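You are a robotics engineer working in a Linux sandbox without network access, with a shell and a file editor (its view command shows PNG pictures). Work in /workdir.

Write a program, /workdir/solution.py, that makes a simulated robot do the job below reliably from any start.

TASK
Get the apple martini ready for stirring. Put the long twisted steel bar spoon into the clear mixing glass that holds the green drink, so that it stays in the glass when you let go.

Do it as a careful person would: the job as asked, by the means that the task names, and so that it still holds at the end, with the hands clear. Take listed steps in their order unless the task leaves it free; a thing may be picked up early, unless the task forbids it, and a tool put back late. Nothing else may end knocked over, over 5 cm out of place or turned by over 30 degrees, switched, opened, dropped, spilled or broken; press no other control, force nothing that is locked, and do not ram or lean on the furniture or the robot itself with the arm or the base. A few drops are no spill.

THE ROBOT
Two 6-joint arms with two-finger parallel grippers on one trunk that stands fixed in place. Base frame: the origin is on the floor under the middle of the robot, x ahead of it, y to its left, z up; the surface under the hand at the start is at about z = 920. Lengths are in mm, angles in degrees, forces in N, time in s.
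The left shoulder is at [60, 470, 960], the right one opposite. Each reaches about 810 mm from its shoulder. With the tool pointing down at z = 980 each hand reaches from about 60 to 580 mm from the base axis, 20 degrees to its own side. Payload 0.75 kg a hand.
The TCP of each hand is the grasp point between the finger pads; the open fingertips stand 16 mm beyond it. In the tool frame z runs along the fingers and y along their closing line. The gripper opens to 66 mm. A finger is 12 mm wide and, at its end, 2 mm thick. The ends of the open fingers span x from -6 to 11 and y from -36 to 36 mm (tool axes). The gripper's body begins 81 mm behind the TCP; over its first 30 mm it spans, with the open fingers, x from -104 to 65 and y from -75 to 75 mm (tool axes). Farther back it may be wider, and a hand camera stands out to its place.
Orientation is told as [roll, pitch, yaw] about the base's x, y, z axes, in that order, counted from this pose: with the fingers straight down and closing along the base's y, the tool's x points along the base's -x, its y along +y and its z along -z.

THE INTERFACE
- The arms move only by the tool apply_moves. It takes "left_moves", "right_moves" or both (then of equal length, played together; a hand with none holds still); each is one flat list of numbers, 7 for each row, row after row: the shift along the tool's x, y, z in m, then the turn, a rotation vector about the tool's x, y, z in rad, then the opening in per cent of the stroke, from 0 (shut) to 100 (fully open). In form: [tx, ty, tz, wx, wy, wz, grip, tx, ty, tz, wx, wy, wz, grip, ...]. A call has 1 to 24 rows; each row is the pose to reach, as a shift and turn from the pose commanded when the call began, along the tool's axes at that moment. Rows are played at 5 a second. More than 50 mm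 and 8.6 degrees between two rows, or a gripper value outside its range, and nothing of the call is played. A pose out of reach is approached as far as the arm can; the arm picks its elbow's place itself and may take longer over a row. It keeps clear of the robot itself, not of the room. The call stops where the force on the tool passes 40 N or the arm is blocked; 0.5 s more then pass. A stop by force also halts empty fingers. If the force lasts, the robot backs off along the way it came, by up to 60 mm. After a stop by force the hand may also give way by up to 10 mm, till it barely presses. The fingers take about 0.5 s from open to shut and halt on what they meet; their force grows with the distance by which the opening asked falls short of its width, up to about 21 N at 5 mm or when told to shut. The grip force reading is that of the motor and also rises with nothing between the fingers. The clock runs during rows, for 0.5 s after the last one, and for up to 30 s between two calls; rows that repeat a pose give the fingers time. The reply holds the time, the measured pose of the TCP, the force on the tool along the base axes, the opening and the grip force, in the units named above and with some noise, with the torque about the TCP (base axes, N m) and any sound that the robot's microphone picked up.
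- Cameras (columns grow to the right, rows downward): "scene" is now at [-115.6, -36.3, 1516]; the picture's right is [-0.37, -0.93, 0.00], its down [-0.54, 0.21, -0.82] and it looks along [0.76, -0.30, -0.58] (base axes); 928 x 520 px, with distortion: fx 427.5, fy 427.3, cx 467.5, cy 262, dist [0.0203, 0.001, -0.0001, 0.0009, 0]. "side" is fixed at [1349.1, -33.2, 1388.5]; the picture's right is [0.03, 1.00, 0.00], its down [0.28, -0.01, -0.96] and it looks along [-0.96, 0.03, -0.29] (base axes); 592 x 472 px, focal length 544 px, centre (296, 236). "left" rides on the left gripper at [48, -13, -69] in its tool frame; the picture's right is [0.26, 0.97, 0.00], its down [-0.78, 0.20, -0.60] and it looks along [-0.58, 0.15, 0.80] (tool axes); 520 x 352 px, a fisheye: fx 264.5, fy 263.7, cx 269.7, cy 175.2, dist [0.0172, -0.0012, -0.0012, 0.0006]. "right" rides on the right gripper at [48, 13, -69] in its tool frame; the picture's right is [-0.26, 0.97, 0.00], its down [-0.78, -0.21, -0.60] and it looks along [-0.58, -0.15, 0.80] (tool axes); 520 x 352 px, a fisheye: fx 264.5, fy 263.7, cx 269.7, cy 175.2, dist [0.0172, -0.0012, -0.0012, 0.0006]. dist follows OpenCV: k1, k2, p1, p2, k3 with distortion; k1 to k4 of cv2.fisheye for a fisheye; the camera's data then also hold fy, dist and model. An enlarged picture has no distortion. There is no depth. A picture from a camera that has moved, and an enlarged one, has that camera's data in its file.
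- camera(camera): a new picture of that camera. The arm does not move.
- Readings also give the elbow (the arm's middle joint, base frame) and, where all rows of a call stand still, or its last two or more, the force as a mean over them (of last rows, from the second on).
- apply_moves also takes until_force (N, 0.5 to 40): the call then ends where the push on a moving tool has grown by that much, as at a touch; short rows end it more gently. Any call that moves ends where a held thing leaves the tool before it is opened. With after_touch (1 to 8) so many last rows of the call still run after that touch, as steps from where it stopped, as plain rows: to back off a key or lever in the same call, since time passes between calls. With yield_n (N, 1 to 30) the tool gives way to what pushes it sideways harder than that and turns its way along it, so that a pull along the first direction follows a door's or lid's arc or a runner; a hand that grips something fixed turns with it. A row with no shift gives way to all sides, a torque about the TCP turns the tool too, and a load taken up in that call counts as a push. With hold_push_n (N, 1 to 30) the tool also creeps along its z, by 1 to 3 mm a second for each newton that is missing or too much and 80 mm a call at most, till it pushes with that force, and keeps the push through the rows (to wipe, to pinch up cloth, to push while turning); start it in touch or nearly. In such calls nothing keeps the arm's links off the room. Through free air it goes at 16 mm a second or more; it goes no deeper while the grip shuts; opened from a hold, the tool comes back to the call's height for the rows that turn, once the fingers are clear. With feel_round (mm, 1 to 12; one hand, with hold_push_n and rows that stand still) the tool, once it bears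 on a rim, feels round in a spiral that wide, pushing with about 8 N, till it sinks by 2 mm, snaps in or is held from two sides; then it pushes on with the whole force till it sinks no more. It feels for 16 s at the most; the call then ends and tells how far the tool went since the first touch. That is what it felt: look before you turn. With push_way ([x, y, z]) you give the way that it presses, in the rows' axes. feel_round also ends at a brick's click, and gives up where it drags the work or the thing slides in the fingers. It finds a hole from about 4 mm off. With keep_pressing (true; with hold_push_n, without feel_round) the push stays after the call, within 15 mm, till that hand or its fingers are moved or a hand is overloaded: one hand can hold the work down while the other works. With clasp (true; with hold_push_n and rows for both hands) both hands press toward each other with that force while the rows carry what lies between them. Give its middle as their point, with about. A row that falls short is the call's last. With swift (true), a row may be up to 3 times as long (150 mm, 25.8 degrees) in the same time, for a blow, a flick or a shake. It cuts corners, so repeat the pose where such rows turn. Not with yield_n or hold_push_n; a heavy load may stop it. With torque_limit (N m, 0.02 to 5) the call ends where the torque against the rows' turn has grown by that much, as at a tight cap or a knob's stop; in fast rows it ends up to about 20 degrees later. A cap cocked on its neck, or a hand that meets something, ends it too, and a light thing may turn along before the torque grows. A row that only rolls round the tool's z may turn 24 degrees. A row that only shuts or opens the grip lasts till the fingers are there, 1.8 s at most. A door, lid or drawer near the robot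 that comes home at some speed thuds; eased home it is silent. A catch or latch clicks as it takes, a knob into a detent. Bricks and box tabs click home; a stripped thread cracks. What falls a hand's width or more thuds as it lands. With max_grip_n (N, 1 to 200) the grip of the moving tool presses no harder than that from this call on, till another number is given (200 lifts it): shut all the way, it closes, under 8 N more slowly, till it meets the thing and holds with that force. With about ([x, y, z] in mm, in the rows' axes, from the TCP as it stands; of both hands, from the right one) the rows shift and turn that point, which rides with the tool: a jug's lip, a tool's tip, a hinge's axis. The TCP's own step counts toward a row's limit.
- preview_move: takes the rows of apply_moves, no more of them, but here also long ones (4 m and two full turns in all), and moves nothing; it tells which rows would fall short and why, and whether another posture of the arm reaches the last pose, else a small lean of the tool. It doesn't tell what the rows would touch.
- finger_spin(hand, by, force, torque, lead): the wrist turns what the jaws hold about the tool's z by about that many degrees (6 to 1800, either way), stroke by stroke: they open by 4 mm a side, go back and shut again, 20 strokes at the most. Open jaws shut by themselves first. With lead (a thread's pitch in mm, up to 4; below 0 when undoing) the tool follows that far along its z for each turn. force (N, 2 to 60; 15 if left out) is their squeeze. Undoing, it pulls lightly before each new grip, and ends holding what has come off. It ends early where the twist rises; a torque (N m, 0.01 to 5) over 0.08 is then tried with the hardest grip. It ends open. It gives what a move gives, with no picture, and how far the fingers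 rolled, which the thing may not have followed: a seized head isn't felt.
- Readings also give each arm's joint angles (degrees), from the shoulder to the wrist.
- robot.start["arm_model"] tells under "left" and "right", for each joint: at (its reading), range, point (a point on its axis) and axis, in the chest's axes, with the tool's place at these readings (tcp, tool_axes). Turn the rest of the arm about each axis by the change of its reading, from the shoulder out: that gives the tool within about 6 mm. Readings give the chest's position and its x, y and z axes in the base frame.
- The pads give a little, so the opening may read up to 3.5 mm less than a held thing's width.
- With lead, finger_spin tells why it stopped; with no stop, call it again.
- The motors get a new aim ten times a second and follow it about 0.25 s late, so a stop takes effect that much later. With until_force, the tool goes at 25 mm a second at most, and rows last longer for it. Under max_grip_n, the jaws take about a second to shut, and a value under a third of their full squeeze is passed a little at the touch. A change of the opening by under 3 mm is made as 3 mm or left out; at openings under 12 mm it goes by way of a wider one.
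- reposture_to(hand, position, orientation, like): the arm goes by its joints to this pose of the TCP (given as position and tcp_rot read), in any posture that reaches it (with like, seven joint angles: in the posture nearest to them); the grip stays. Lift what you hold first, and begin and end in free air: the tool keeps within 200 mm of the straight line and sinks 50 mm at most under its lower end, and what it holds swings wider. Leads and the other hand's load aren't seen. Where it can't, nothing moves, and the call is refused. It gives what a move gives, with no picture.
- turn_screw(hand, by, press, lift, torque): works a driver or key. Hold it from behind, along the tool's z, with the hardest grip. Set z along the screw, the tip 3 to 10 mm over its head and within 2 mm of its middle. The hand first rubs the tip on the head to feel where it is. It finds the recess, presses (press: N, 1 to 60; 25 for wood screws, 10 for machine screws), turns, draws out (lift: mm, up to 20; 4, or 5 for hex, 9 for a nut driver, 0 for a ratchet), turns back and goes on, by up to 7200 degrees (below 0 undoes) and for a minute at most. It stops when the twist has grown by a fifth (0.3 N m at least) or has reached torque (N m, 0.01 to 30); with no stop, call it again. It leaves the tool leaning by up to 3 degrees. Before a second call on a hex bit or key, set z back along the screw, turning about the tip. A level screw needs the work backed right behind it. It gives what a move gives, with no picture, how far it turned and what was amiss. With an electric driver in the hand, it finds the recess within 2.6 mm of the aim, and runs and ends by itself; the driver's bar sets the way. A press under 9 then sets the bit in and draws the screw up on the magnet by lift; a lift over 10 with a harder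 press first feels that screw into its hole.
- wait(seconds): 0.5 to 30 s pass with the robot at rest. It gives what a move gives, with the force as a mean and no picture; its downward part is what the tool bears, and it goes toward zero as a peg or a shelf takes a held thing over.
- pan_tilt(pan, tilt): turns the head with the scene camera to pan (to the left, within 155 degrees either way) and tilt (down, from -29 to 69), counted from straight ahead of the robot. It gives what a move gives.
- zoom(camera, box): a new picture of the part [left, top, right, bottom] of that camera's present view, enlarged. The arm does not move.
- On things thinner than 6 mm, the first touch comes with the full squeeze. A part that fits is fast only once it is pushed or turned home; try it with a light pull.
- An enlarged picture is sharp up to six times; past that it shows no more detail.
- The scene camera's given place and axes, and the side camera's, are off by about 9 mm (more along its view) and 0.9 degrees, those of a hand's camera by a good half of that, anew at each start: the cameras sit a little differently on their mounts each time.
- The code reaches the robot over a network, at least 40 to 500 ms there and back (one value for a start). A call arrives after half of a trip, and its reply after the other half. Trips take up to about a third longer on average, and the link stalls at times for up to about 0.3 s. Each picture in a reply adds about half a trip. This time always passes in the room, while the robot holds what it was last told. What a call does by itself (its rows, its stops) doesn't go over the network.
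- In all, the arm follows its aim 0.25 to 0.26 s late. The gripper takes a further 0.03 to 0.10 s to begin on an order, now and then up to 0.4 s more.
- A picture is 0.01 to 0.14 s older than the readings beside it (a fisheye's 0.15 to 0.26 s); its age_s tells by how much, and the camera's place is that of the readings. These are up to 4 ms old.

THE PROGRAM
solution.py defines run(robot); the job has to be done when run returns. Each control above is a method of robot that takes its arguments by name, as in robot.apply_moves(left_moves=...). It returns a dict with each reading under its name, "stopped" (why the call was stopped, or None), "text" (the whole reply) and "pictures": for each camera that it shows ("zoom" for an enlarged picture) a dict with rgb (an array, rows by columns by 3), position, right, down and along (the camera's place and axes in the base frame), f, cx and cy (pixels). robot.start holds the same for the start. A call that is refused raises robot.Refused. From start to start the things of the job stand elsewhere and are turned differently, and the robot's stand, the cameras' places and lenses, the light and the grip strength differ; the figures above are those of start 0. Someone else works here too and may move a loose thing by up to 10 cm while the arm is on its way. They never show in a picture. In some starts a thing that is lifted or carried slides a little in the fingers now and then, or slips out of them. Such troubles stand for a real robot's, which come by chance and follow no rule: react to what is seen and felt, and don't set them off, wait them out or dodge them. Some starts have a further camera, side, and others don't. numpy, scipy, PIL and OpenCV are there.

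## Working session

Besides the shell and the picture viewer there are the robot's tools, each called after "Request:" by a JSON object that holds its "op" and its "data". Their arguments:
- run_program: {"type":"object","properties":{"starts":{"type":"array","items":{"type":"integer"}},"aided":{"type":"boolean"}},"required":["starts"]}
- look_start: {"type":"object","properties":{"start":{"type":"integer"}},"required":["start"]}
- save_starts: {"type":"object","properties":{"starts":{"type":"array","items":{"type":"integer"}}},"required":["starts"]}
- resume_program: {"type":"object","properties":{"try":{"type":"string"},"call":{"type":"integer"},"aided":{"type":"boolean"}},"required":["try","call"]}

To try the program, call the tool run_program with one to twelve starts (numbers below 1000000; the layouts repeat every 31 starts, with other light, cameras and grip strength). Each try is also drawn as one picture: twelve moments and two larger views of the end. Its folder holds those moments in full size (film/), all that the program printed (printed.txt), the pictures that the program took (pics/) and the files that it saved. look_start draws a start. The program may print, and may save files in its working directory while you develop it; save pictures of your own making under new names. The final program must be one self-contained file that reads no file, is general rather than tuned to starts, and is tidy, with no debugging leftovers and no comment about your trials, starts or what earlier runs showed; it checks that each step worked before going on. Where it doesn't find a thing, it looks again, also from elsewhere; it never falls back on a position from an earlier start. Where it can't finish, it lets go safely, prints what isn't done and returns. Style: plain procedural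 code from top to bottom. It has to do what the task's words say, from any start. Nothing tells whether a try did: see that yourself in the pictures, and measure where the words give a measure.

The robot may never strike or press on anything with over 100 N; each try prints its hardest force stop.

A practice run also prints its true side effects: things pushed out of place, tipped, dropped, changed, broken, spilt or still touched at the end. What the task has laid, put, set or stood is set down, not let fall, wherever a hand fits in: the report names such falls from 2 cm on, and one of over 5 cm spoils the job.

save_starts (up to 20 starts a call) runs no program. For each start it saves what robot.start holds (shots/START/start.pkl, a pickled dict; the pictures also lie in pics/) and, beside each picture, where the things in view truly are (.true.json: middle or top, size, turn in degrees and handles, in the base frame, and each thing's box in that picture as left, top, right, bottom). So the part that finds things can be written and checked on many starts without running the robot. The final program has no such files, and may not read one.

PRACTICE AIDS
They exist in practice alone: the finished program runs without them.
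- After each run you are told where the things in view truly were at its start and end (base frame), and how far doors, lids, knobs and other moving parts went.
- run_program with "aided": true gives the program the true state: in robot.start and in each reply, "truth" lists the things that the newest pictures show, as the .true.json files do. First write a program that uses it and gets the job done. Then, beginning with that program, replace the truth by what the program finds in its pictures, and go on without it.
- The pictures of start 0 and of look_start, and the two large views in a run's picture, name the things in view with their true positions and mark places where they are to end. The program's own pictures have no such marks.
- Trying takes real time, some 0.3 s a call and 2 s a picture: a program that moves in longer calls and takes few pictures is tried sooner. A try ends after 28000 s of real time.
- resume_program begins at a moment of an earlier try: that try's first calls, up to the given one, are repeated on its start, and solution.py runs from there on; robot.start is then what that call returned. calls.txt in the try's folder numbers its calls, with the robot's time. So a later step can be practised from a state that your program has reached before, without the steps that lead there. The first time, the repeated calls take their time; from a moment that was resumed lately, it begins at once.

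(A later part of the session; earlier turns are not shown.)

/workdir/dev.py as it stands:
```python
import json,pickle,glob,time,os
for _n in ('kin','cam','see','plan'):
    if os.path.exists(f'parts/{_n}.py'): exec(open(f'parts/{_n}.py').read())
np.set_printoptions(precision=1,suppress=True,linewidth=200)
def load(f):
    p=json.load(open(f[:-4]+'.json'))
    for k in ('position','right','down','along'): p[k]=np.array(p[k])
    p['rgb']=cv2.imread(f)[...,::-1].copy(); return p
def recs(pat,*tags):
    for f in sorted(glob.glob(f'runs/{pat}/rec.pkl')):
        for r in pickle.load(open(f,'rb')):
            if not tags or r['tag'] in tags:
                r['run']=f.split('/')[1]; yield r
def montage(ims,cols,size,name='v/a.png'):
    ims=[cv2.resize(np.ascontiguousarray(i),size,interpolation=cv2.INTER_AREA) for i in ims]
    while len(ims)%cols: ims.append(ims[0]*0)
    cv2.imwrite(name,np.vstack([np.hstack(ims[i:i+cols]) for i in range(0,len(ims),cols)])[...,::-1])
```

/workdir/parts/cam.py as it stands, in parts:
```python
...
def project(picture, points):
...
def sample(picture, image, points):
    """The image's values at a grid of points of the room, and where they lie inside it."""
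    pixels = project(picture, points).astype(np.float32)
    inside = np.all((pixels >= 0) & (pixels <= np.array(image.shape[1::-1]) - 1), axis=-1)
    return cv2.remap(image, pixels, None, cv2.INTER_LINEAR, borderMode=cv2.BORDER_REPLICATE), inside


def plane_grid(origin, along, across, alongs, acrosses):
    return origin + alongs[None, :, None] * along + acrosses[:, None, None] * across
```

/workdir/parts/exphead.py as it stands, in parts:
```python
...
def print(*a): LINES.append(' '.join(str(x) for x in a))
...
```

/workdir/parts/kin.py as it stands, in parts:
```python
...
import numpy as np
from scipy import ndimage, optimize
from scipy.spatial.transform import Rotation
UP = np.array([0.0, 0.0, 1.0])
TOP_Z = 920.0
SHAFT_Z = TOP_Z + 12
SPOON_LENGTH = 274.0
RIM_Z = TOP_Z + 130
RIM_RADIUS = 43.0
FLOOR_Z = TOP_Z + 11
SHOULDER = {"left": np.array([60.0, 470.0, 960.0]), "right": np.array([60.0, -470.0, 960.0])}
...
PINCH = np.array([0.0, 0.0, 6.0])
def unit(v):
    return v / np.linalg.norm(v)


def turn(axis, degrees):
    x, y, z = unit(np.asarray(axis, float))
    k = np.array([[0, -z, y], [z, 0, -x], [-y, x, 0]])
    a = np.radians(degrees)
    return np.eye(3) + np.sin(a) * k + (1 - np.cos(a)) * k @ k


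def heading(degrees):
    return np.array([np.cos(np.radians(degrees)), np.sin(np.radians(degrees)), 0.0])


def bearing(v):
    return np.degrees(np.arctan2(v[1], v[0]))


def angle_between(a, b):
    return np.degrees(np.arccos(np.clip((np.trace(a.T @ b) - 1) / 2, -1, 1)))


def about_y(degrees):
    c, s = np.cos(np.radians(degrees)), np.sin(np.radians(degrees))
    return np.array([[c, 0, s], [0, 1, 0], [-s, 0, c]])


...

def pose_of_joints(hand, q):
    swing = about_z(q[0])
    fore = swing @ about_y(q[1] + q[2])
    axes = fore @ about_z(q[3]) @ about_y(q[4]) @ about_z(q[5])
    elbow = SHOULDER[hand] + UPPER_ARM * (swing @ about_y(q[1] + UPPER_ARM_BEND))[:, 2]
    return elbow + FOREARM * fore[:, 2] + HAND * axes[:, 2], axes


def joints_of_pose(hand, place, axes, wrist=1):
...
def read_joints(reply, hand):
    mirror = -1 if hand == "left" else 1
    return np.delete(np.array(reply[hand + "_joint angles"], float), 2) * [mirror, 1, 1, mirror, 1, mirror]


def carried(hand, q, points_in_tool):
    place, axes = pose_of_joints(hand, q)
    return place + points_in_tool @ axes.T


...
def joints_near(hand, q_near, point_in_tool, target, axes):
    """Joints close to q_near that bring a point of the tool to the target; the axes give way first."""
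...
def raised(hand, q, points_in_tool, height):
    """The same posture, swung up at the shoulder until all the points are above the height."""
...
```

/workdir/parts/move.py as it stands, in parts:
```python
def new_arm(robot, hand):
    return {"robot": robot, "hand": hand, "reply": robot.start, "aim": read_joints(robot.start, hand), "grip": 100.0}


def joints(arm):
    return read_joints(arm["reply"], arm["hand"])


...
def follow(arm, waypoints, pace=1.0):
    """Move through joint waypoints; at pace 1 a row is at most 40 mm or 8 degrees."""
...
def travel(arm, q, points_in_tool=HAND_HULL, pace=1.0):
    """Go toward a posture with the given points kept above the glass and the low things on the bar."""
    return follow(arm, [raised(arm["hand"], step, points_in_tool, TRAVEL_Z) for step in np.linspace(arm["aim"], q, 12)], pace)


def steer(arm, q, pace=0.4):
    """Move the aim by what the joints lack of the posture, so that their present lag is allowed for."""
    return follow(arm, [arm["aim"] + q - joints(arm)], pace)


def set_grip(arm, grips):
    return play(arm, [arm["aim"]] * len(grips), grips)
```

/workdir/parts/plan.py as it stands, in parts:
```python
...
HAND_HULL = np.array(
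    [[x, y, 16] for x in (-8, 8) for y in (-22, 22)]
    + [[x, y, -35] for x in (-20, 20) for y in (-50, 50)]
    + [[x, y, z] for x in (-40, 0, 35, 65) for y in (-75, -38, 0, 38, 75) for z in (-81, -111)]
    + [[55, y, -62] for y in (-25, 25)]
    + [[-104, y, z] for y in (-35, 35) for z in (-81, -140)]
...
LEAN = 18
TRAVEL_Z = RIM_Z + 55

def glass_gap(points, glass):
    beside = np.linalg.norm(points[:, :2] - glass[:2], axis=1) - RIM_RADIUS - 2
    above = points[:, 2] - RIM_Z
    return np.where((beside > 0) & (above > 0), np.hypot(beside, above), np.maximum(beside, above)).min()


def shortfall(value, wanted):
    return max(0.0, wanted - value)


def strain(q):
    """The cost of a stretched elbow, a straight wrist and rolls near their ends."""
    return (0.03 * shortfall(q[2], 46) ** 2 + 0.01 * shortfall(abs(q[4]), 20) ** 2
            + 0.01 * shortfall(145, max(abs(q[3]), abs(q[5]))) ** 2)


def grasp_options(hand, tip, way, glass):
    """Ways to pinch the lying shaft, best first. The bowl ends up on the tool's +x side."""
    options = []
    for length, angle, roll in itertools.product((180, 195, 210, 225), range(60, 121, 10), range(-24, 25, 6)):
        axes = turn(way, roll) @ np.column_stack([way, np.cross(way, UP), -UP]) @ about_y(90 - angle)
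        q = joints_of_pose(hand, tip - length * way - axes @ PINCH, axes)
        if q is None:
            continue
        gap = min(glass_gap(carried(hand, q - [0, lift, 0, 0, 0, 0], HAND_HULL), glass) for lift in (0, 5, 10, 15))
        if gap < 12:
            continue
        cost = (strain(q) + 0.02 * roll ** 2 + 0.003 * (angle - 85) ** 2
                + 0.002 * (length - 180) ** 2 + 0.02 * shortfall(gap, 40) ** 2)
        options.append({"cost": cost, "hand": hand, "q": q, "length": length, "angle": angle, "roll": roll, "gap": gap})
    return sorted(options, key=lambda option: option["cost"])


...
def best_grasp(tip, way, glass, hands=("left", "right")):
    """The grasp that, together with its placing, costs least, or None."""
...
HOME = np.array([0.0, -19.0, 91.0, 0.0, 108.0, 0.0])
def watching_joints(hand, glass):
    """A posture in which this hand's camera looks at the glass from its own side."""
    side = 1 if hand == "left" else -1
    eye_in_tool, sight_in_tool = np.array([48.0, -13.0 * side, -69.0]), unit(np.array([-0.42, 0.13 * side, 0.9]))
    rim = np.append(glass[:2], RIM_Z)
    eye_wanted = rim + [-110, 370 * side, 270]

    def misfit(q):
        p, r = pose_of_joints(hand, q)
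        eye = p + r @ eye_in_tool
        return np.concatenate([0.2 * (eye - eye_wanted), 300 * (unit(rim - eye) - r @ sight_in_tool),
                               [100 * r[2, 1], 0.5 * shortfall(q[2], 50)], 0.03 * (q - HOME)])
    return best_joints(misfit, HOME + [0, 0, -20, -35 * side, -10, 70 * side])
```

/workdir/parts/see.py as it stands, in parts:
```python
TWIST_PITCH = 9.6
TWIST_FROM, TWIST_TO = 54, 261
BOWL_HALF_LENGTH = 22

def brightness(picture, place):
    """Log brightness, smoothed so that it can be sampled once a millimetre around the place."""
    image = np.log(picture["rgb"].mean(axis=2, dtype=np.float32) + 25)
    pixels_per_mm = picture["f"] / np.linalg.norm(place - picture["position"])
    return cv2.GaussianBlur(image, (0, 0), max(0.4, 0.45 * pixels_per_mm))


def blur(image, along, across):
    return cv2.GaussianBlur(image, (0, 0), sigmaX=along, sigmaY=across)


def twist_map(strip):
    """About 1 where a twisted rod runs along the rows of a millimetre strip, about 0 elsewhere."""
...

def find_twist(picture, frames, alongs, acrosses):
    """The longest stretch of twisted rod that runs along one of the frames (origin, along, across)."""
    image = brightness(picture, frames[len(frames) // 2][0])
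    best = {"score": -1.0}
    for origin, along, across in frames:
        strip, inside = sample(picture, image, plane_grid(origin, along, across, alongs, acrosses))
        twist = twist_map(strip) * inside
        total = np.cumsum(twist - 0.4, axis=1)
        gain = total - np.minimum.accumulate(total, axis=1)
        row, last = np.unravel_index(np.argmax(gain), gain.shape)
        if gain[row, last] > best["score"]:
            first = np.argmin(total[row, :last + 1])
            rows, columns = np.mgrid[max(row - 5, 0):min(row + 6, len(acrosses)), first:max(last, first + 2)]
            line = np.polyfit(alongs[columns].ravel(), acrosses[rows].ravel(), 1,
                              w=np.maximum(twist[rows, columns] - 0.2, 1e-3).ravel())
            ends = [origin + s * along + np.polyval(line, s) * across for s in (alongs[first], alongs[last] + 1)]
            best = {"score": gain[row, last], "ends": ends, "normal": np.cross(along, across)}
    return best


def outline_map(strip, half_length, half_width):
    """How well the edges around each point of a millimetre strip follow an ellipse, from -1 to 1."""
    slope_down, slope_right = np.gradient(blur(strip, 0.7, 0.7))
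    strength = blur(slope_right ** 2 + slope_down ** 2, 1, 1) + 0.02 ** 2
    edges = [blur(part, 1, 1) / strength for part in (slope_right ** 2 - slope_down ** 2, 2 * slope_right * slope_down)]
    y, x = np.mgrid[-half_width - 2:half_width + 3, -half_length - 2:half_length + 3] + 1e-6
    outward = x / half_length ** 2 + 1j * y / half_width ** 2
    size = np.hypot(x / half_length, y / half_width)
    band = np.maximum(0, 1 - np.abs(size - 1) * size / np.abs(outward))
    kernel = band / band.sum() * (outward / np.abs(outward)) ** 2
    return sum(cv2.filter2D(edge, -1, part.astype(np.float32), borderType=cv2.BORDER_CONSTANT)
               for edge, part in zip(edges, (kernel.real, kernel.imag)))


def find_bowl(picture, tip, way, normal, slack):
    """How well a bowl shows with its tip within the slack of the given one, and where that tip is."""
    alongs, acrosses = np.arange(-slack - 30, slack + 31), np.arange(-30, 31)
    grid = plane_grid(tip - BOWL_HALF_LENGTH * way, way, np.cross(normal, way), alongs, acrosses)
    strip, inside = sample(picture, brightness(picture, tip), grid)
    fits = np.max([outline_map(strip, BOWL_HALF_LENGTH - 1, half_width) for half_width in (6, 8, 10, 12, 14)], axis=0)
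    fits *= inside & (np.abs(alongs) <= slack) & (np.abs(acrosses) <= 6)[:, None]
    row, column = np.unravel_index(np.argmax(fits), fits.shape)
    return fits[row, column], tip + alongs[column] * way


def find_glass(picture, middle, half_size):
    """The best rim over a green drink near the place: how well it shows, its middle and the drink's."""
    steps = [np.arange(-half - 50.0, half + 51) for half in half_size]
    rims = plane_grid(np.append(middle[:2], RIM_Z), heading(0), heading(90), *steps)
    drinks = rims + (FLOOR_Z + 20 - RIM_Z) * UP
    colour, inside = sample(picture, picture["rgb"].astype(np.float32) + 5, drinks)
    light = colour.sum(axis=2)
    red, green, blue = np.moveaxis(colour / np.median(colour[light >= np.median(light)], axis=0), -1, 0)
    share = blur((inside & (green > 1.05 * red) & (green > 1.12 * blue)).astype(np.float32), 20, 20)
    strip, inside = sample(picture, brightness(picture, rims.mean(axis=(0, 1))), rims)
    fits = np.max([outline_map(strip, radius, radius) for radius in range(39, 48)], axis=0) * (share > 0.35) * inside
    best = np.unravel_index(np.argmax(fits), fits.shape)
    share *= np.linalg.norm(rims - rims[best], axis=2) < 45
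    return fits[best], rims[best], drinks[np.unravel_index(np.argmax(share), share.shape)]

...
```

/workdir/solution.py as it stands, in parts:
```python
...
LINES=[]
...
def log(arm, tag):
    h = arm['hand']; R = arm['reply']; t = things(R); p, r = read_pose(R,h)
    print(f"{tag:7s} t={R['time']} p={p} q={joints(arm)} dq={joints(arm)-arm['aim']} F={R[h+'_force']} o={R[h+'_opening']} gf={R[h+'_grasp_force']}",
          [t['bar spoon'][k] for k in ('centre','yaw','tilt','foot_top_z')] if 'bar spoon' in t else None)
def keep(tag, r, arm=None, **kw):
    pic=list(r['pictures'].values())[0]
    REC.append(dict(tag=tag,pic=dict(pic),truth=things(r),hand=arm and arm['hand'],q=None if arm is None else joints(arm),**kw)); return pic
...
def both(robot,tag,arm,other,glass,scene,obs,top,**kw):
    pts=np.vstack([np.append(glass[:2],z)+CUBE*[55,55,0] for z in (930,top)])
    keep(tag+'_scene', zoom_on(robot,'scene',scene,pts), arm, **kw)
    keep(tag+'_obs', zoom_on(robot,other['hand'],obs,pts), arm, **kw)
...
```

View /workdir/v/a.png

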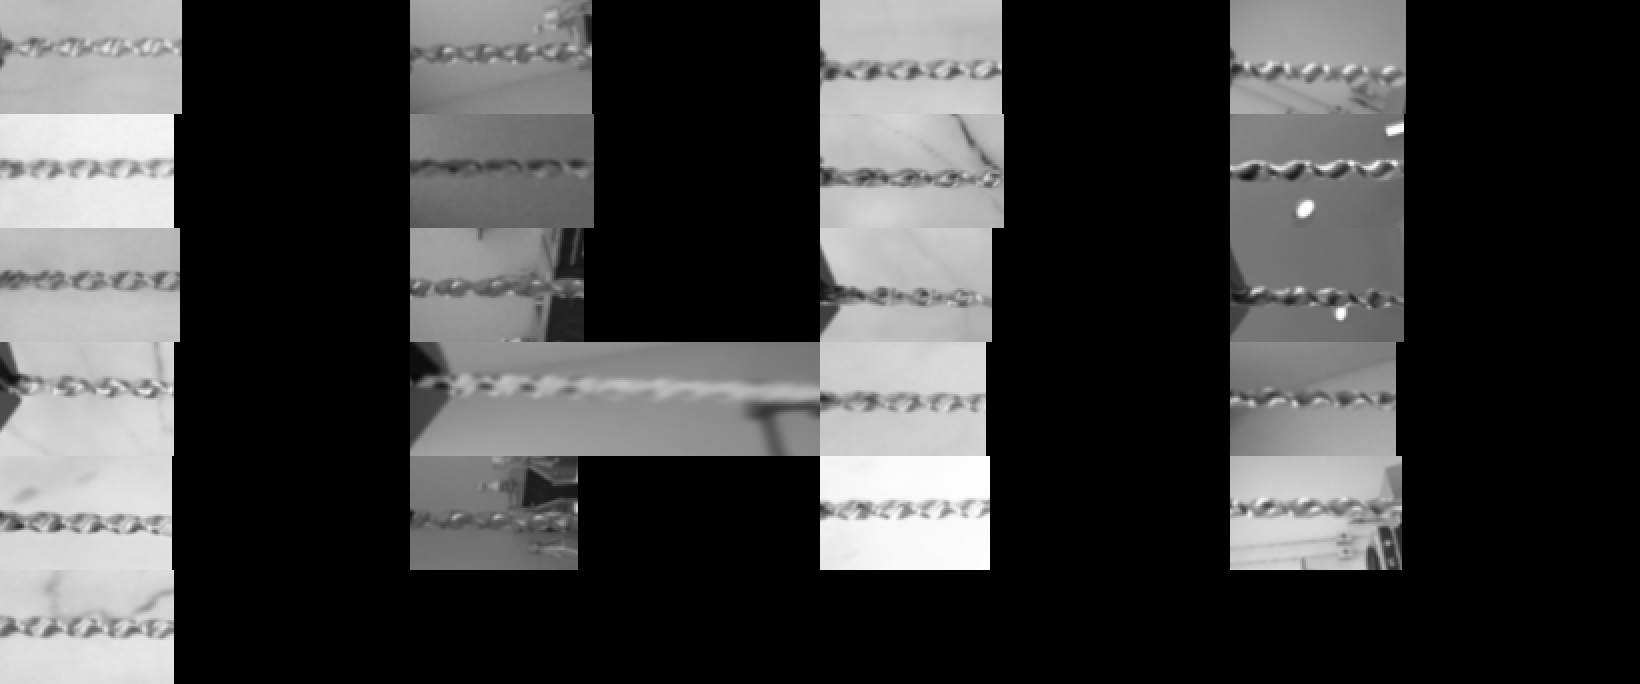

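```bash
cd /workdir; cat t_plan.py | head -20; cat > /tmp/m.py <<'E'
exec(open('dev.py').read())
rng=np.random.default_rng(0); n=bad=poor=0
LAY=[]
for s in range(31):
    T={}
    for f in glob.glob(f'shots/{s}/pics/*.true.json'):
        d=json.load(open(f)); d=d if isinstance(d,list) else d.get('things',d)
        T.update({t['name']:t for t in d})
    LAY.append((np.array(T['bar spoon']['centre']),T['bar spoon']['yaw'],np.array(T['mixing glass']['centre'])))
pickle.dump(LAY,open('lay.pkl','wb'))
for s,(c,yaw,g) in enumerate(LAY):
    w=heading(yaw); out=[]
    for k in range(12):
        c2=c+rng.uniform(50,100)*heading(rng.uniform(0,360))
        pts=c2+np.linspace(-137,137,30)[:,None]*w
        if np.linalg.norm(pts[:,:2]-g[:2],axis=1).min()<65: continue
        b=best_grasp(c2+137*w,w,g); n+=1; bad+=b is None; poor+= b is not None and b['cost']>20
        out.append('--' if b is None else f"{b['cost']:.0f}")
    print(s,c[:2],yaw,g[:2],' '.join(out))
print(n,bad,poor)
E
python3 /tmp/m.py
```

```text
from dev import *
np.set_printoptions(precision=0)
for s in range(31):
    t={x['name']:x for x in json.load(open(f'shots/{s}/pics/000_scene.true.json'))['things']}
    sp=t['bar spoon'];g=np.array(t['mixing glass']['centre'])
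    way=heading(sp['yaw']);tip=np.array(sp['centre'])+137*way
    t0=time.time();b=best_grasp(tip,way,g)
    if b is None: print(s,'NONE');continue
    w=about_y(b['angle'])[:,2]; pl=best_placing(b['hand'],PINCH+b['length']*w,w,g)
    o='left' if b['hand']=='right' else 'right'; q=watching_joints(o,g)
    print(s,b['hand'],b['length'],b['angle'],b['roll'],round(b['cost'],1),round(b['gap']),'|',pl['how'],pl['q'],round(pl['gap']),round(pl['cost'],1),'|',q,round(time.time()-t0,1))
0 [522.  65.] -171.0 [485. -98.] 4 -- -- -- -- -- -- 8 3 4 15 24
1 [330. 132.] -82.0 [ 474. -115.] 0 0 1 0 0 0 0 0 0 0 0 0
2 [405. -95.] -175.0 [456.  59.] 1 10 18 0 8 -- 0 0 2 13 3
3 [ 492. -131.] 138.0 [520.  58.] 7 0 9 0 0 0 0 7 0 12 1 10
4 [357.  69.] 174.0 [430. -85.] 4 -- 0 13 3 7 23 5 3 0 3 3
5 [435. 101.] -133.0 [519. -86.] 0 0 0 0 0 0 0 0 0 0 0 0
6 [426. 191.] -75.0 [548. 108.] 1 2 0 0 1 0 0 1
7 [429. 169.] -112.0 [461. -88.] 0 0 0 0 0 0 0 0 0 0 0
8 [414. -44.] -111.0 [571.  35.] -- 1 3 0 10 8 0 1 0 2 0
9 [323. 209.] -74.0 [404. -58.] 1 0 0 1 0 0 0 0 0 0 0
10 [ 360. -201.] 124.0 [451.  35.] 0 0 0 0 0 0 0 0 0 0 0 0
11 [ 514. -198.] 90.0 [376. -30.] 0 1 1 0 0 1 1 0 0 0
12 [488. 154.] -176.0 [418.  38.] 2 3 1 17 7 24 0 0
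13 [ 343. -232.] 73.0 [ 499. -141.] 1 1 0 0 0 1 0 0 2 0
14 [ 314. -115.] 97.0 [ 540. -139.] 0 0 0 0 1 0 1 0 0 0 0 0
15 [306. -87.] 92.0 [412.  -3.] 0 5 6 0 0 0 1 0 3
16 [ 366. -326.] 120.0 [432. -48.] 0 0 0 0 0 0 0 0 0 0 0 0
17 [ 536. -199.] -171.0 [500.   2.] 1 1 0 3 9 5 17 -- 0 1 1 0
18 [ 517. -115.] 166.0 [465.  54.] 0 0 20 1 -- 0 4 1 23 4 13 0
19 [ 504. -164.] 133.0 [466.  61.] 0 1 13 0 0 7 1 7 0 0 1
20 [ 390. -287.] 140.0 [399.  25.] 0 0 0 0 0 0 0 0 0 0 0 0
21 [358.  82.] -121.0 [507. -44.] 0 1 1 0 0 1 1 0 0 0 1 0
22 [452. 165.] -79.0 [538. -58.] 0 0 0 0 0 0 0 0 0
23 [416. 127.] -170.0 [482. -10.] 0 0 0 6 28 0 1 0 3 0 0 0
24 [ 426. -180.] 130.0 [444.  34.] 0 0 0 0 0 0 0 0 0 0 0 1
25 [ 403. -165.] 159.0 [409.  96.] 0 0 0 0 0 0 0 0 1 0 0 0
26 [341. -28.] -76.0 [ 494. -105.] 0 2 1 2 1 0 1 0 1 1 0 0
27 [258. -93.] -82.0 [470.  -7.] 0 0 1 0 0 0 5 0 0 1 0 0
28 [ 378. -141.] 100.0 [484.  78.] 0 0 0 0 0 0 0 0 0 0 0 0
29 [ 313. -299.] 98.0 [465. -99.] 0 0 0 0 0 0 0 0 0 0 0 0
30 [333. -93.] -97.0 [505.  47.] 0 0 0 18 0 0 0 0 0 0 0 3
349 11 5
```

```bash
cd /workdir; mkdir -p old; cp parts/*.py old/; python3 - <<'E'
s=open('parts/see.py').read()
i=s.index('def find_bowl')
s=s[:i]+'''def find_bowl(picture, tip, way, normal, slack):
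    """How well a bowl shows with its tip within the slack of the given one, and where that tip is."""
    across = np.cross(normal, way)
    alongs, acrosses = np.arange(-slack - 30, slack + 31), np.arange(-32, 33)
    grid = plane_grid(tip - BOWL_HALF_LENGTH * way, way, across, alongs, acrosses)
    strip, inside = sample(picture, brightness(picture, tip), grid)
    fits = np.max([outline_map(strip, BOWL_HALF_LENGTH, half_width) for half_width in (9, 11, 13, 15)], axis=0)
    fits *= inside & (np.abs(alongs) <= slack) & (np.abs(acrosses) <= 8)[:, None]
    row, column = np.unravel_index(np.argmax(fits), fits.shape)
    return fits[row, column], tip + alongs[column] * way + acrosses[row] * across


def find_rim(picture, place, slack):
    """How well a rim over a green drink shows within the slack of the place, and where its middle is."""
    steps = np.arange(-slack - 50.0, slack + 51)
    rims = plane_grid(at_height(place, RIM_Z), heading(0), heading(90), steps, steps)
    colour, inside = sample(picture, picture["rgb"].astype(np.float32) + 5, rims + (DRINK_Z - RIM_Z) * UP)
    light = colour.sum(axis=2) * inside
    red, green, blue = np.moveaxis(colour / np.median(colour[light >= 0.5 * light.max()], axis=0), -1, 0)
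    drink = blur((inside & (green > 1.04 * red) & (green > 1.1 * blue)).astype(np.float32), 20, 20) > 0.3
    strip, inside = sample(picture, brightness(picture, at_height(place, RIM_Z)), rims)
    fits = np.max([outline_map(strip, radius, radius) for radius in range(39, 48)], axis=0) * drink * inside
    best = np.unravel_index(np.argmax(fits), fits.shape)
    return fits[best], rims[best]
'''
s=s.replace('BOWL_HALF_LENGTH = 22','BOWL_HALF_LENGTH = 21\nDRINK_Z = FLOOR_Z + 20')
i=s.index('def find_twist'); j=s.index('def outline_map')
s=s[:i]+'''def find_twist(picture, origin, way, normal, turns, along_range, half_width):
    """The longest stretch of twisted rod in a plane, running the given way but for one of the turns."""
    image = brightness(picture, origin)
    alongs, acrosses = np.arange(*along_range), np.arange(-half_width - 8, half_width + 9)
    best = {"score": -1.0}
    for degrees in turns:
        along = turn(normal, degrees) @ way
        across = np.cross(normal, along)
        strip, inside = sample(picture, image, plane_grid(origin, along, across, alongs, acrosses))
        twist = twist_map(strip) * inside
        total = np.cumsum(twist - 0.4, axis=1)
        gain = total - np.minimum.accumulate(total, axis=1)
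        row, last = np.unravel_index(np.argmax(gain), gain.shape)
        if gain[row, last] > best["score"]:
            first = np.argmin(total[row, :last + 1])
            rows, columns = np.mgrid[max(row - 5, 0):row + 6, first:max(last, first + 2)]
            line = np.polyfit(alongs[columns].ravel(), acrosses[rows].ravel(), 1,
                              w=np.maximum(twist[rows, columns] - 0.2, 1e-3).ravel())
            ends = np.array([origin + s * along + np.polyval(line, s) * across for s in (alongs[first], alongs[last] + 1)])
            best = {"score": gain[row, last], "ends": ends, "way": unit(ends[1] - ends[0])}
    return best


def find_held_angle(picture, place, axes):
    """The angle from the fingers to the shaft at which its twist repeats best in the hand's own picture."""
    image = blur(np.log(picture["rgb"].mean(axis=2, dtype=np.float32) + 25), 1, 1)
    alongs, acrosses = np.arange(12, 90, TWIST_PITCH / 20), np.arange(-11, 11.1, 0.5)
    options = [(0.0, 0)]
    for angle, skew in itertools.product(range(13, 131, 3), (-6, -3, 0, 3, 6)):
        grid = plane_grid(place + axes @ PINCH, axes @ held_way(angle, skew), axes[:, 1], alongs, acrosses)
        strip, inside = sample(picture, image, grid)
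        count = inside.all(axis=0).sum()
        if count > 45:
            swing = (strip - blur(strip, 10, 0.01))[:, :count]
            swing = swing / np.sqrt(blur(swing * swing, 10, 2) + 0.03 ** 2)
            repeat = (swing[:, 20:] * swing[:, :-20]).mean(axis=1)
            options.append((np.convolve(repeat, np.ones(8) / 8).max(), angle))
    return max(options)


'''+s[j:]
open('parts/see.py','w').write(s)

s=open('parts/kin.py').read()
s=s.replace('from scipy import ndimage, optimize','from scipy import optimize')
s=s.replace('''def angle_between''','''def at_height(point, height):
    return np.array([point[0], point[1], height])


def angle_between''')
s=s.replace('''def pose_of_joints''','''def held_way(angle, skew):
    """The direction toward the bowl in the tool frame; the angle counts from the fingers."""
    return about_y(angle) @ [0, np.sin(np.radians(skew)), np.cos(np.radians(skew))]


def held_tip(hold):
    """The bowl's tip in the tool frame. A hold is the length from there to the pinch, the angle and the skew."""
    return PINCH + hold[0] * held_way(*hold[1:])


def pose_of_joints''')
open('parts/kin.py','w').write(s)

s=open('parts/cam.py').read()
s+='''

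def aligned(picture, seen, wanted):
    """The picture with its camera turned so that a seen point falls where it is wanted."""
    rays = [unit(point - picture["position"]) for point in (seen, wanted)]
    rotation = Rotation.from_rotvec(np.cross(*rays))
    return {**picture, **{name: rotation.apply(np.array(picture[name])) for name in ("right", "down", "along")}}
'''
open('parts/cam.py','w').write(s)

s=open('parts/plan.py').read()
i=s.index('def grasp_options'); j=s.index('HOME =')
s=s[:i]+'''def pinch_axes(way, angle, roll):
    return turn(way, roll) @ np.column_stack([way, np.cross(way, UP), -UP]) @ about_y(90 - angle)


def grasp_options(hand, tip, way, glass, lengths=(180, 195, 210, 225), angles=range(60, 121, 10)):
    """Ways to pinch the lying shaft, best first. The bowl ends up on the tool's +x side."""
    options = []
    for length, angle, roll in itertools.product(lengths, angles, range(-24, 25, 6)):
        axes = pinch_axes(way, angle, roll)
        q = joints_of_pose(hand, tip - length * way - axes @ PINCH, axes)
        if q is None:
            continue
        gap = min(glass_gap(carried(hand, q - [0, lift, 0, 0, 0, 0], HAND_HULL), glass) for lift in (0, 5, 10, 15))
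        if gap > 12:
            cost = (strain(q) + 0.02 * roll ** 2 + 0.003 * (angle - 85) ** 2
                    + 0.002 * (length - 180) ** 2 + 0.02 * shortfall(gap, 40) ** 2)
            options.append({"cost": cost, "hand": hand, "q": q, "hold": np.array([length, angle, 0.0]), "roll": roll})
    return sorted(options, key=lambda option: option["cost"])


def best_placing(hand, hold, glass, earlier=None):
    """The posture in which the held spoon stands in the glass, leaning toward the rim, or None."""
    options = []
    outward = bearing(glass - SHOULDER[hand])
    way = held_way(*hold[1:])
    ahead = unit(np.cross(way, [0, 1, 0]))
    held = np.column_stack([way, np.cross(ahead, way), ahead])
    for facing, leaning in itertools.product(range(-60, 61, 15), range(-150, 181, 30)):
        front, lean = heading(outward + facing), heading(outward + facing + leaning)
        axes = turn(np.cross(UP, lean), LEAN) @ np.column_stack([-UP, np.cross(UP, front), front]) @ held.T
        foot = at_height(glass, FLOOR_Z) - 15 * lean
        place = foot - axes @ held_tip(hold)
        gap = glass_gap(place + HAND_HULL @ axes.T, glass)
        for wrist in (1, -1):
            q = joints_of_pose(hand, place, axes, wrist) if gap > 12 else None
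            if q is not None:
                cost = strain(q) + 0.02 * shortfall(gap, 38) ** 2 + 0.0001 * q[3] ** 2 + 0.0002 * leaning ** 2
                cost += 0.002 * np.sum((q - earlier["q"]) ** 2) if earlier else 0
                options.append({"cost": cost, "q": q, "foot": foot})
    return min(options, key=lambda option: option["cost"], default=None)


def best_grasp(tip, way, glass):
    """The grasp that, together with its placing, costs least, or None."""
    best, least = None, np.inf
    for hand in SHOULDER:
        tried = set()
        for grasp in grasp_options(hand, tip, way, glass):
            if tuple(grasp["hold"]) in tried or grasp["cost"] > least:
                continue
            tried.add(tuple(grasp["hold"]))
            placing = best_placing(hand, grasp["hold"], glass)
            if placing and grasp["cost"] + placing["cost"] < least:
                best, least = grasp, grasp["cost"] + placing["cost"]
    return best


'''+s[j:]
s=s.replace("rim = np.append(glass[:2], RIM_Z)","rim = at_height(glass, RIM_Z)")
open('parts/plan.py','w').write(s)
E
cat > parts/main.py <<'E'


def overview(robot, camera):
    return robot.camera(camera=camera)["pictures"][camera]


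def close_up(robot, camera, whole, points, margin):
    """An enlarged picture that holds the points of the room, with a level margin around them."""
    corners = [point + margin * np.array([x, y, 0]) for point in points for x in (-1, 1) for y in (-1, 1)]
    pixels, size = project(whole, corners), np.array(whole["rgb"].shape[1::-1])
    first = np.clip(pixels.min(axis=0), 0, size - 60)
    last = np.clip(pixels.max(axis=0), first + 60, size)
    return robot.zoom(camera=camera, box=[int(v) for v in (*first, *last)])["pictures"]["zoom"]


def search_spoon(robot, camera, whole, tile, spot):
    """The tip and direction of a bar spoon that lies around the spot, or None."""
    rod = find_twist(tile, spot, heading(0), UP, range(0, 180, 4), (-330, 330), 320)
    if rod["score"] < 20:
        return None
    middle = rod["ends"].mean(axis=0)
    picture = close_up(robot, camera, whole, [middle - 190 * rod["way"], middle + 190 * rod["way"]], 50)
    rod = find_twist(picture, middle, rod["way"], UP, range(-5, 6), (-240, 240), 20)
    middle = rod["ends"].mean(axis=0)
    slack = int(15 + abs(TWIST_TO - TWIST_FROM - np.linalg.norm(rod["ends"][1] - rod["ends"][0])) / 2)
    ends = [(*find_bowl(picture, middle + (TWIST_FROM + TWIST_TO) / 2 * way, way, UP, slack), way)
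            for way in (rod["way"], -rod["way"])]
    (other_fit, _, _), (fit, tip, way) = sorted(ends, key=lambda end: end[0])
    if rod["score"] < 45 or fit < 0.4 or fit < other_fit + 0.1:
        return None
    return middle + ((tip - middle) @ way) * way, way


def survey(robot, arms):
    """Look for the rim and the lying spoon: with the head, farther around, and then from either hand."""
    rim, spoon, rim_fit = None, None, 0.55
    looks = [("scene", (0, 42), [(450, 230), (450, -230)]),
             ("scene", (0, 36), [(450, 0), (750, 230), (750, -230)]),
             ("left", None, [(450, 80)]), ("right", None, [(450, -80)]),
             ("scene", (40, 40), [(450, 600)]), ("scene", (-40, 40), [(450, -600)])]
    for camera, head, spots in looks:
        if head:
            robot.pan_tilt(pan=head[0], tilt=head[1])
        else:
            travel(arms[camera], watching_joints(camera, spots[0]))
        whole = overview(robot, camera)
        for spot in [at_height(spot, SHAFT_Z) for spot in spots]:
            tile = close_up(robot, camera, whole, [spot, spot + 80 * UP], 250)
            if rim_fit < 0.8:
                rim_fit, rim = max((rim_fit, rim), find_rim(tile, spot, 260), key=lambda found: found[0])
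            spoon = spoon or search_spoon(robot, camera, whole, tile, spot)
        if not head:
            travel(arms[camera], HOME)
        if spoon and rim is not None:
            break
    return rim, spoon


def look_between_fingers(arm, tip, way, length):
    """The tip and direction of the lying spoon by the hand's camera, which sees the far end of its twist."""
    picture = overview(arm["robot"], arm["hand"])
    rod = find_twist(picture, tip - length * way, way, UP, range(-12, 13, 2), (-190, 150), 65)
    if rod["score"] < 20:
        return None
    return rod["ends"][0] + TWIST_TO * rod["way"], rod["way"]


def pick_up(arm, grasp, tip, way, doubt):
    """Pinch the shaft. Give how far it lay from where it was expected, or None if it isn't held."""
    hand, (length, angle, _) = arm["hand"], grasp["hold"]
    expected, q = tip - length * way, grasp["q"]
    arm["grip"] = 100
    if not (travel(arm, q) and follow(arm, [raised(hand, q, PINCH, SHAFT_Z + 75)], 0.6)):
        return None
    seen = look_between_fingers(arm, tip, way, length)
    if not seen or np.linalg.norm(seen[0] - length * seen[1] - expected) > doubt:
        return None
    arm["grip"] = 50
    for height in (40, 20):
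        tip, way = seen
        q = joints_near(hand, q, PINCH, tip - length * way, pinch_axes(way, angle, grasp["roll"]))
        if not steer(arm, raised(hand, q, PINCH, SHAFT_Z + height)):
            return None
        seen = look_between_fingers(arm, tip, way, length)
        if not seen or np.linalg.norm(seen[0] - length * seen[1] - (tip - length * way)) > 25:
            return None
    tip, way = seen
    if not lower_to_touch(arm, PINCH, SHAFT_Z - 35):
        return None
    seen = look_between_fingers(arm, tip, way, length)
    pinch = carried(hand, joints(arm), PINCH)
    if not seen or abs(np.cross(seen[1], pinch - seen[0])[2]) > 11:
        return None
    set_grip(arm, [36, 24, 12, 0, 0, 0])
    if not holding(arm):
        return None
    return at_height(pinch - expected, 0)


def check_hold(arm, hold):
    """The hold as the hand's own camera shows it now, or None if the spoon is gone."""
    if not holding(arm):
        return None
    repeat, angle = find_held_angle(overview(arm["robot"], arm["hand"]), *pose_of_joints(arm["hand"], joints(arm)))
    if repeat > 0.25 and abs(angle - hold[1]) > 15:
        print("The spoon has turned in the fingers.")
        return np.array([hold[0], angle, hold[2]])
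    return hold


def load_points(hold):
    """The hand and both ends of its spoon, with room for the spoon to turn a little."""
    ends = [held_tip(hold + change) for change in ([0, 0, 0], [0, -20, 0], [0, 20, 0], [-SPOON_LENGTH, 0, 0])]
    return np.vstack([HAND_HULL, *ends])


def view_glass(robot, view, glass, points):
    """A close picture of the glass and the points; the view keeps where its camera last saw the rim."""
    whole = aligned(view["whole"], view["rim"], glass)
    picture = close_up(robot, view["camera"], whole, [at_height(glass, TOP_Z), *points], 60)
    fit, rim = find_rim(picture, view["rim"], 120)
    if fit > 0.55:
        view["rim"], view["sure"] = rim, True
    return picture


def fit_hold(arm, hold, marks):
    """The hold and the hand's level offset that agree best with what is known and with the marks in the pictures.

    A mark is a seen point, the direction in which its camera measures, and its distance from the tip."""
    place, axes = pose_of_joints(arm["hand"], joints(arm))
    known = np.append(hold, [0, 0])

    def misfit(guess):
        tip, way = place + axes @ held_tip(guess[:3]) + at_height(guess[3:], 0), axes @ held_way(*guess[1:3])
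        errors = list((guess - known) / [10, 8, 4, 12, 12])
        for kind, eye, point in marks:
            across = unit(np.cross(way, tip - eye))
            errors.append((point - tip) @ across / 3)
            if kind == "tip":
                errors.append((point - tip) @ unit(np.cross(across, tip - eye)) / 3)
        return errors
    best = optimize.least_squares(misfit, known, loss="soft_l1", f_scale=2).x
    return best[:3], at_height(best[3:], 0)


def measure_spoon(arm, views, hold, glass):
    """Look at the held spoon and the rim from both views. Give the hold, the glass and how many views saw both."""
    place, axes = pose_of_joints(arm["hand"], joints(arm))
    pinch, rim_before = place + axes @ PINCH, views[0]["rim"]
    pictures = [view_glass(arm["robot"], view, glass, [pinch + 40 * UP, place + axes @ held_tip(hold)]) for view in views]
    if np.linalg.norm(views[0]["rim"] - rim_before) > 12:
        glass = glass + views[0]["rim"] - rim_before
    pictures = [aligned(picture, view["rim"], glass) for picture, view in zip(pictures, views) if view["sure"]]
    marks, fitted, offset = [], hold, np.zeros(3)
    for picture in pictures:
        way = axes @ held_way(*hold[1:])
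        rod = find_twist(picture, pinch, way, facing(picture, pinch, way), np.arange(-24, 25, 1.5),
                         (hold[0] - SPOON_LENGTH - 10, hold[0] - 20), 35)
        if rod["score"] > 12:
            marks += [("shaft", picture["position"], end) for end in rod["ends"]]
    if marks:
        fitted, offset = fit_hold(arm, hold, marks)
        tip, way = place + axes @ held_tip(fitted) + offset, axes @ held_way(*fitted[1:])
        for picture in pictures:
            fit, seen = find_bowl(picture, tip, way, facing(picture, tip, way), 35)
            if fit > 0.5:
                marks.append(("tip", picture["position"], seen))
        fitted, offset = fit_hold(arm, hold, marks)
    return fitted, glass - offset, len({tuple(eye) for _, eye, _ in marks})


def over_glass(hand, placing, hold, glass, height):
    """The posture on the way into the glass at which the bowl's tip is at the height."""
    q = raised(hand, placing["q"], held_tip(hold), height)
    share = np.clip((RIM_Z - height) / (RIM_Z - FLOOR_Z), 0.2, 1)
    target = at_height(glass + share * (placing["foot"] - glass), height)
    return joints_near(hand, q, held_tip(hold), target, pose_of_joints(hand, q)[1])


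def stands_in_glass(robot, views, glass):
    """Whether the views agree on a twisted rod that leans out of the glass."""
    pictures = [view_glass(robot, view, glass, [glass + [x, y, 115] for x in (-70, 70) for y in (-70, 70)]) for view in views]
    pictures = [aligned(picture, view["rim"], glass) for picture, view in zip(pictures, views) if view["sure"]]
    best = 0
    for degrees in range(0, 360, 15):
        rest, way = glass + 38 * heading(degrees), unit(0.65 * heading(degrees) + UP)
        scores = [find_twist(picture, rest, way, facing(picture, rest, way), range(-6, 7, 2), (-80, 125), 10)["score"]
                  for picture in pictures]
        best = max(best, sum(min(score, 35) for score in scores))
    return best > 30


def let_go(arm, away):
    hand = arm["hand"]
    set_grip(arm, [14, 20, 28, 36, 45, 55, 60, 60])
    place, axes = pose_of_joints(hand, arm["aim"])
    follow(arm, [joints_near(hand, arm["aim"], np.zeros(3), place + away, axes)], 0.4)


def put_in_glass(arm, other, hold, glass, rim):
    """Carry the held spoon into the glass and let go. Give whether it stands there, and the hold if it is still held."""
    robot, hand = arm["robot"], arm["hand"]
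    placing, views = None, None
    for _ in range(8):
        hold = check_hold(arm, hold)
        if hold is None:
            return False, None
        placing = best_placing(hand, hold, glass, placing)
        if not placing:
            return False, hold
        q = over_glass(hand, placing, hold, glass, RIM_Z + 40)
        if np.abs(q - joints(arm)).max() > 15:
            if not travel(arm, q, load_points(hold), 0.8):
                continue
            now = check_hold(arm, hold)
            if now is not hold:
                continue
        if not steer(arm, q):
            continue
        if not views:
            robot.pan_tilt(pan=0, tilt=42)
            travel(other, watching_joints(other["hand"], glass))
            views = [{"camera": camera, "whole": overview(robot, camera), "rim": seen, "sure": camera == "scene"}
                     for camera, seen in (("scene", rim), (other["hand"], glass))]
        hold, glass, witnesses = measure_spoon(arm, views, hold, glass)
        miss = np.linalg.norm((carried(hand, joints(arm), held_tip(hold)) - glass)[:2])
        if not witnesses or miss > 12:
            continue
        placing = best_placing(hand, hold, glass, placing)
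        if not placing or np.abs(over_glass(hand, placing, hold, glass, RIM_Z + 40) - joints(arm)).max() > 15:
            continue
        if all(steer(arm, over_glass(hand, placing, hold, glass, height)) for height in (RIM_Z + 15, RIM_Z - 45, FLOOR_Z + 25)):
            hold, glass, witnesses = measure_spoon(arm, views, hold, glass)
            tip, pinch = carried(hand, joints(arm), np.array([held_tip(hold), PINCH]))
            crossing = tip + (pinch - tip) * (RIM_Z - tip[2]) / (pinch[2] - tip[2])
            if holding(arm) and np.linalg.norm(crossing - glass) < RIM_RADIUS:
                lower_to_touch(arm, held_tip(hold), FLOOR_Z - 20)
                let_go(arm, 40 * UP - 70 * unit(at_height(pose_of_joints(hand, arm["aim"])[1][:, 2], 0)))
                travel(arm, HOME)
                return stands_in_glass(robot, views, glass), None
        follow(arm, [over_glass(hand, placing, hold, glass, height) for height in (RIM_Z - 20, RIM_Z + 80)], 0.4)
    return False, hold


def run(robot):
    arms = {hand: new_arm(robot, hand) for hand in SHOULDER}
    last_tip = np.zeros(3)
    for _ in range(12):
        for arm in arms.values():
            if np.abs(arm["aim"] - HOME).max() > 5:
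                follow(arm, [raised(arm["hand"], arm["aim"], HAND_HULL, TRAVEL_Z)], 0.6)
                travel(arm, HOME)
        rim, spoon = survey(robot, arms)
        if rim is None or not spoon:
            print("Not done: the", "mixing glass" if rim is None else "bar spoon", "was not found.")
            return
        tip, way = spoon
        grasp = best_grasp(tip, way, rim)
        if not grasp:
            print("Not done: the bar spoon is out of reach.")
            return
        arm, other = arms[grasp["hand"]], arms["left" if grasp["hand"] == "right" else "right"]
        offset = pick_up(arm, grasp, tip, way, 65 if np.linalg.norm(tip - last_tip) < 10 else 42)
        last_tip = tip
        if offset is None:
            print("The spoon was not where it had been seen; looking again.")
            set_grip(arm, [50, 50])
            continue
        follow(arm, [raised(arm["hand"], arm["aim"], load_points(grasp["hold"]), TRAVEL_Z)], 0.5)
        done, hold = put_in_glass(arm, other, grasp["hold"], rim + offset, rim)
        if done:
            travel(other, HOME)
            print("The bar spoon stands in the mixing glass.")
            return
        if hold is not None:
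            travel(other, HOME)
            travel(arm, grasp["q"], load_points(hold))
            follow(arm, [raised(arm["hand"], grasp["q"], PINCH, SHAFT_Z + 25)], 0.4)
            lower_to_touch(arm, PINCH, SHAFT_Z - 35)
            let_go(arm, 60 * UP)
    print("Not done: the bar spoon is not in the mixing glass.")
E
cat >> parts/move.py <<'E'


def holding(arm):
    return 0.4 < arm["reply"][arm["hand"] + "_opening"] < 9


def lower_to_touch(arm, point_in_tool, lowest):
    """Sink from the shoulder in small steps until the point stays behind its aim; tell whether it did."""
    def heights():
        return np.array([carried(arm["hand"], q, point_in_tool)[2] for q in (arm["aim"], joints(arm))])
    first = heights()
    reach = np.linalg.norm(carried(arm["hand"], arm["aim"], point_in_tool) - SHOULDER[arm["hand"]])
    for _ in range(int((first[1] - lowest) / 6) + 1):
        if not follow(arm, [arm["aim"] + [0, np.degrees(6 / reach), 0, 0, 0, 0]]):
            return False
        asked, sunk = first - heights()
        if asked - sunk > 8:
            return True
    return False
E
cat >> parts/cam.py <<'E'


def facing(picture, point, way):
    """The normal of the plane through a line that faces the camera best."""
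    return unit(np.cross(way, np.cross(picture["position"] - point, way)))
E
sed -i 's/^TRAVEL_Z = RIM_Z + 55/TRAVEL_Z = RIM_Z + 65/' parts/plan.py
cat > parts/trace.py <<'E'


# ---- development wrapper ----
import pickle, functools, builtins, traceback, time as _time
np.set_printoptions(precision=1, suppress=True, linewidth=250)
REC=[]; LINES=[]; ST={'truth':{},'time':0,'n':0,'pic':0}
def note(*a): LINES.append(f"{ST['time']:6.1f} #{ST['n']:<3d} "+' '.join(str(x) for x in a))
def print(*a): note('PRINT',*a); builtins.print(*a)
def short(v):
    if isinstance(v,dict): return '{'+' '.join(f"{k}={short(x)}" for k,x in v.items() if k not in('robot','reply','whole'))+'}' if 'rgb' not in v else f"pic{v.get('id')}"
    if isinstance(v,(tuple,list)): return '('+', '.join(short(x) for x in v)+')'
    if isinstance(v,np.ndarray):
        if v.shape==(3,) and abs(np.linalg.norm(v)-1)<1e-6: return f"<{bearing(v):.1f}|{np.degrees(np.arcsin(v[2])):.0f}>"
        return ' '.join(str(v).split())
    if isinstance(v,(float,np.floating)): return f"{v:.2f}"
    return str(v)
def tru():
    t=ST['truth']
    return ' '.join(f"{n[:3]}={t[n]['centre']}"+(f" yaw {t[n]['yaw']} tilt {t[n]['tilt']}" if n[0]=='b' else '') for n in ('bar spoon','mixing glass') if n in t)
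class Spy:
    def __init__(s,robot): s.r=robot; s.start=robot.start; s.Refused=robot.Refused
    def __getattr__(s,name):
        def call(**kw):
            R=getattr(s.r,name)(**kw); ST['n']+=1; ST['time']=R.get('time',ST['time'])
            if R.get('truth'): ST['truth']={x['name']:x for x in R['truth']}
            for k,p in (R.get('pictures') or {}).items():
                p=R['pictures'][k]=dict(p); p['id']=len(REC); p['cam']=kw.get('camera')
                q=dict(p); q['rgb']=cv2.imencode('.jpg',p['rgb'],[1,97])[1]; REC.append(dict(pic=q,truth=ST['truth'],tag=name))
            if name=='apply_moves':
                h=list(kw)[0][:-6]
                note(f"   move {h} {len(kw[h+'_moves'])//7} p={R[h+'_position']} q={short(read_joints(R,h))} F={R[h+'_force']} o={R[h+'_opening']}",tru())
            return R
        return call
def spy(name):
    f=globals()[name]
    def g(*a,**k):
        r=f(*a,**k)
        pics=[x for x in a if isinstance(x,dict) and 'rgb' in x]
        if pics: REC[pics[0]['id']].setdefault('calls',[]).append((name,{k:v for k,v in pics[0].items() if k!='rgb'},a[1:] if a[0] is pics[0] else None,r))
        if name=='find_twist' and ST.get('quiet'): ST['quiet'].append(round(r['score'])); return r
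        note(name,short(pics) if pics else '','->',short(r))
        if name=='measure_spoon' and 'bar spoon' in ST['truth'] and 'mixing glass' in ST['truth']:
            arm=a[0]; hold,glass=r[:2]; c=carried(arm['hand'],joints(arm),held_tip(hold-[137,0,0]))
            g0=at_height(ST['truth']['mixing glass']['centre'],RIM_Z)
            note('      CHECK centre-rim error',(c-glass)-(np.array(ST['truth']['bar spoon']['centre'])-g0),'glass error',glass-g0,'tip-rim',carried(arm['hand'],joints(arm),held_tip(hold))-glass)
        return r
    globals()[name]=g
for _n in 'find_twist find_bowl find_rim find_held_angle search_spoon survey best_grasp look_between_fingers pick_up lower_to_touch measure_spoon put_in_glass free_place'.split():
    if _n in globals(): spy(_n)
_stands=stands_in_glass
def stands_in_glass(*a):
    ST['quiet']=[0,0]; r=_stands(*a); s=ST.pop('quiet'); s=np.array(s[:len(s)//2*2]).reshape(-1,2); note('stands',r,s[s.sum(1).argmax()]); return r
_run=run
def run(robot):
    try: _run(Spy(robot))
    except Exception: print(traceback.format_exc())
    finally:
        builtins.print('calls',ST['n'],'time',ST['time'])
        pickle.dump(REC,open('rec.pkl','wb')); open('log.txt','w').write('\n'.join(LINES)+'\n')
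E
cat > build.sh <<'E'
#!/bin/sh
cd /workdir/parts; cat kin.py cam.py see.py plan.py move.py main.py $1 > ../solution.py; cd ..; python3 -c "import solution"
E
chmod +x build.sh; ./build.sh trace.py; wc solution.py
```

```text
  803  4804 38125 solution.py
```

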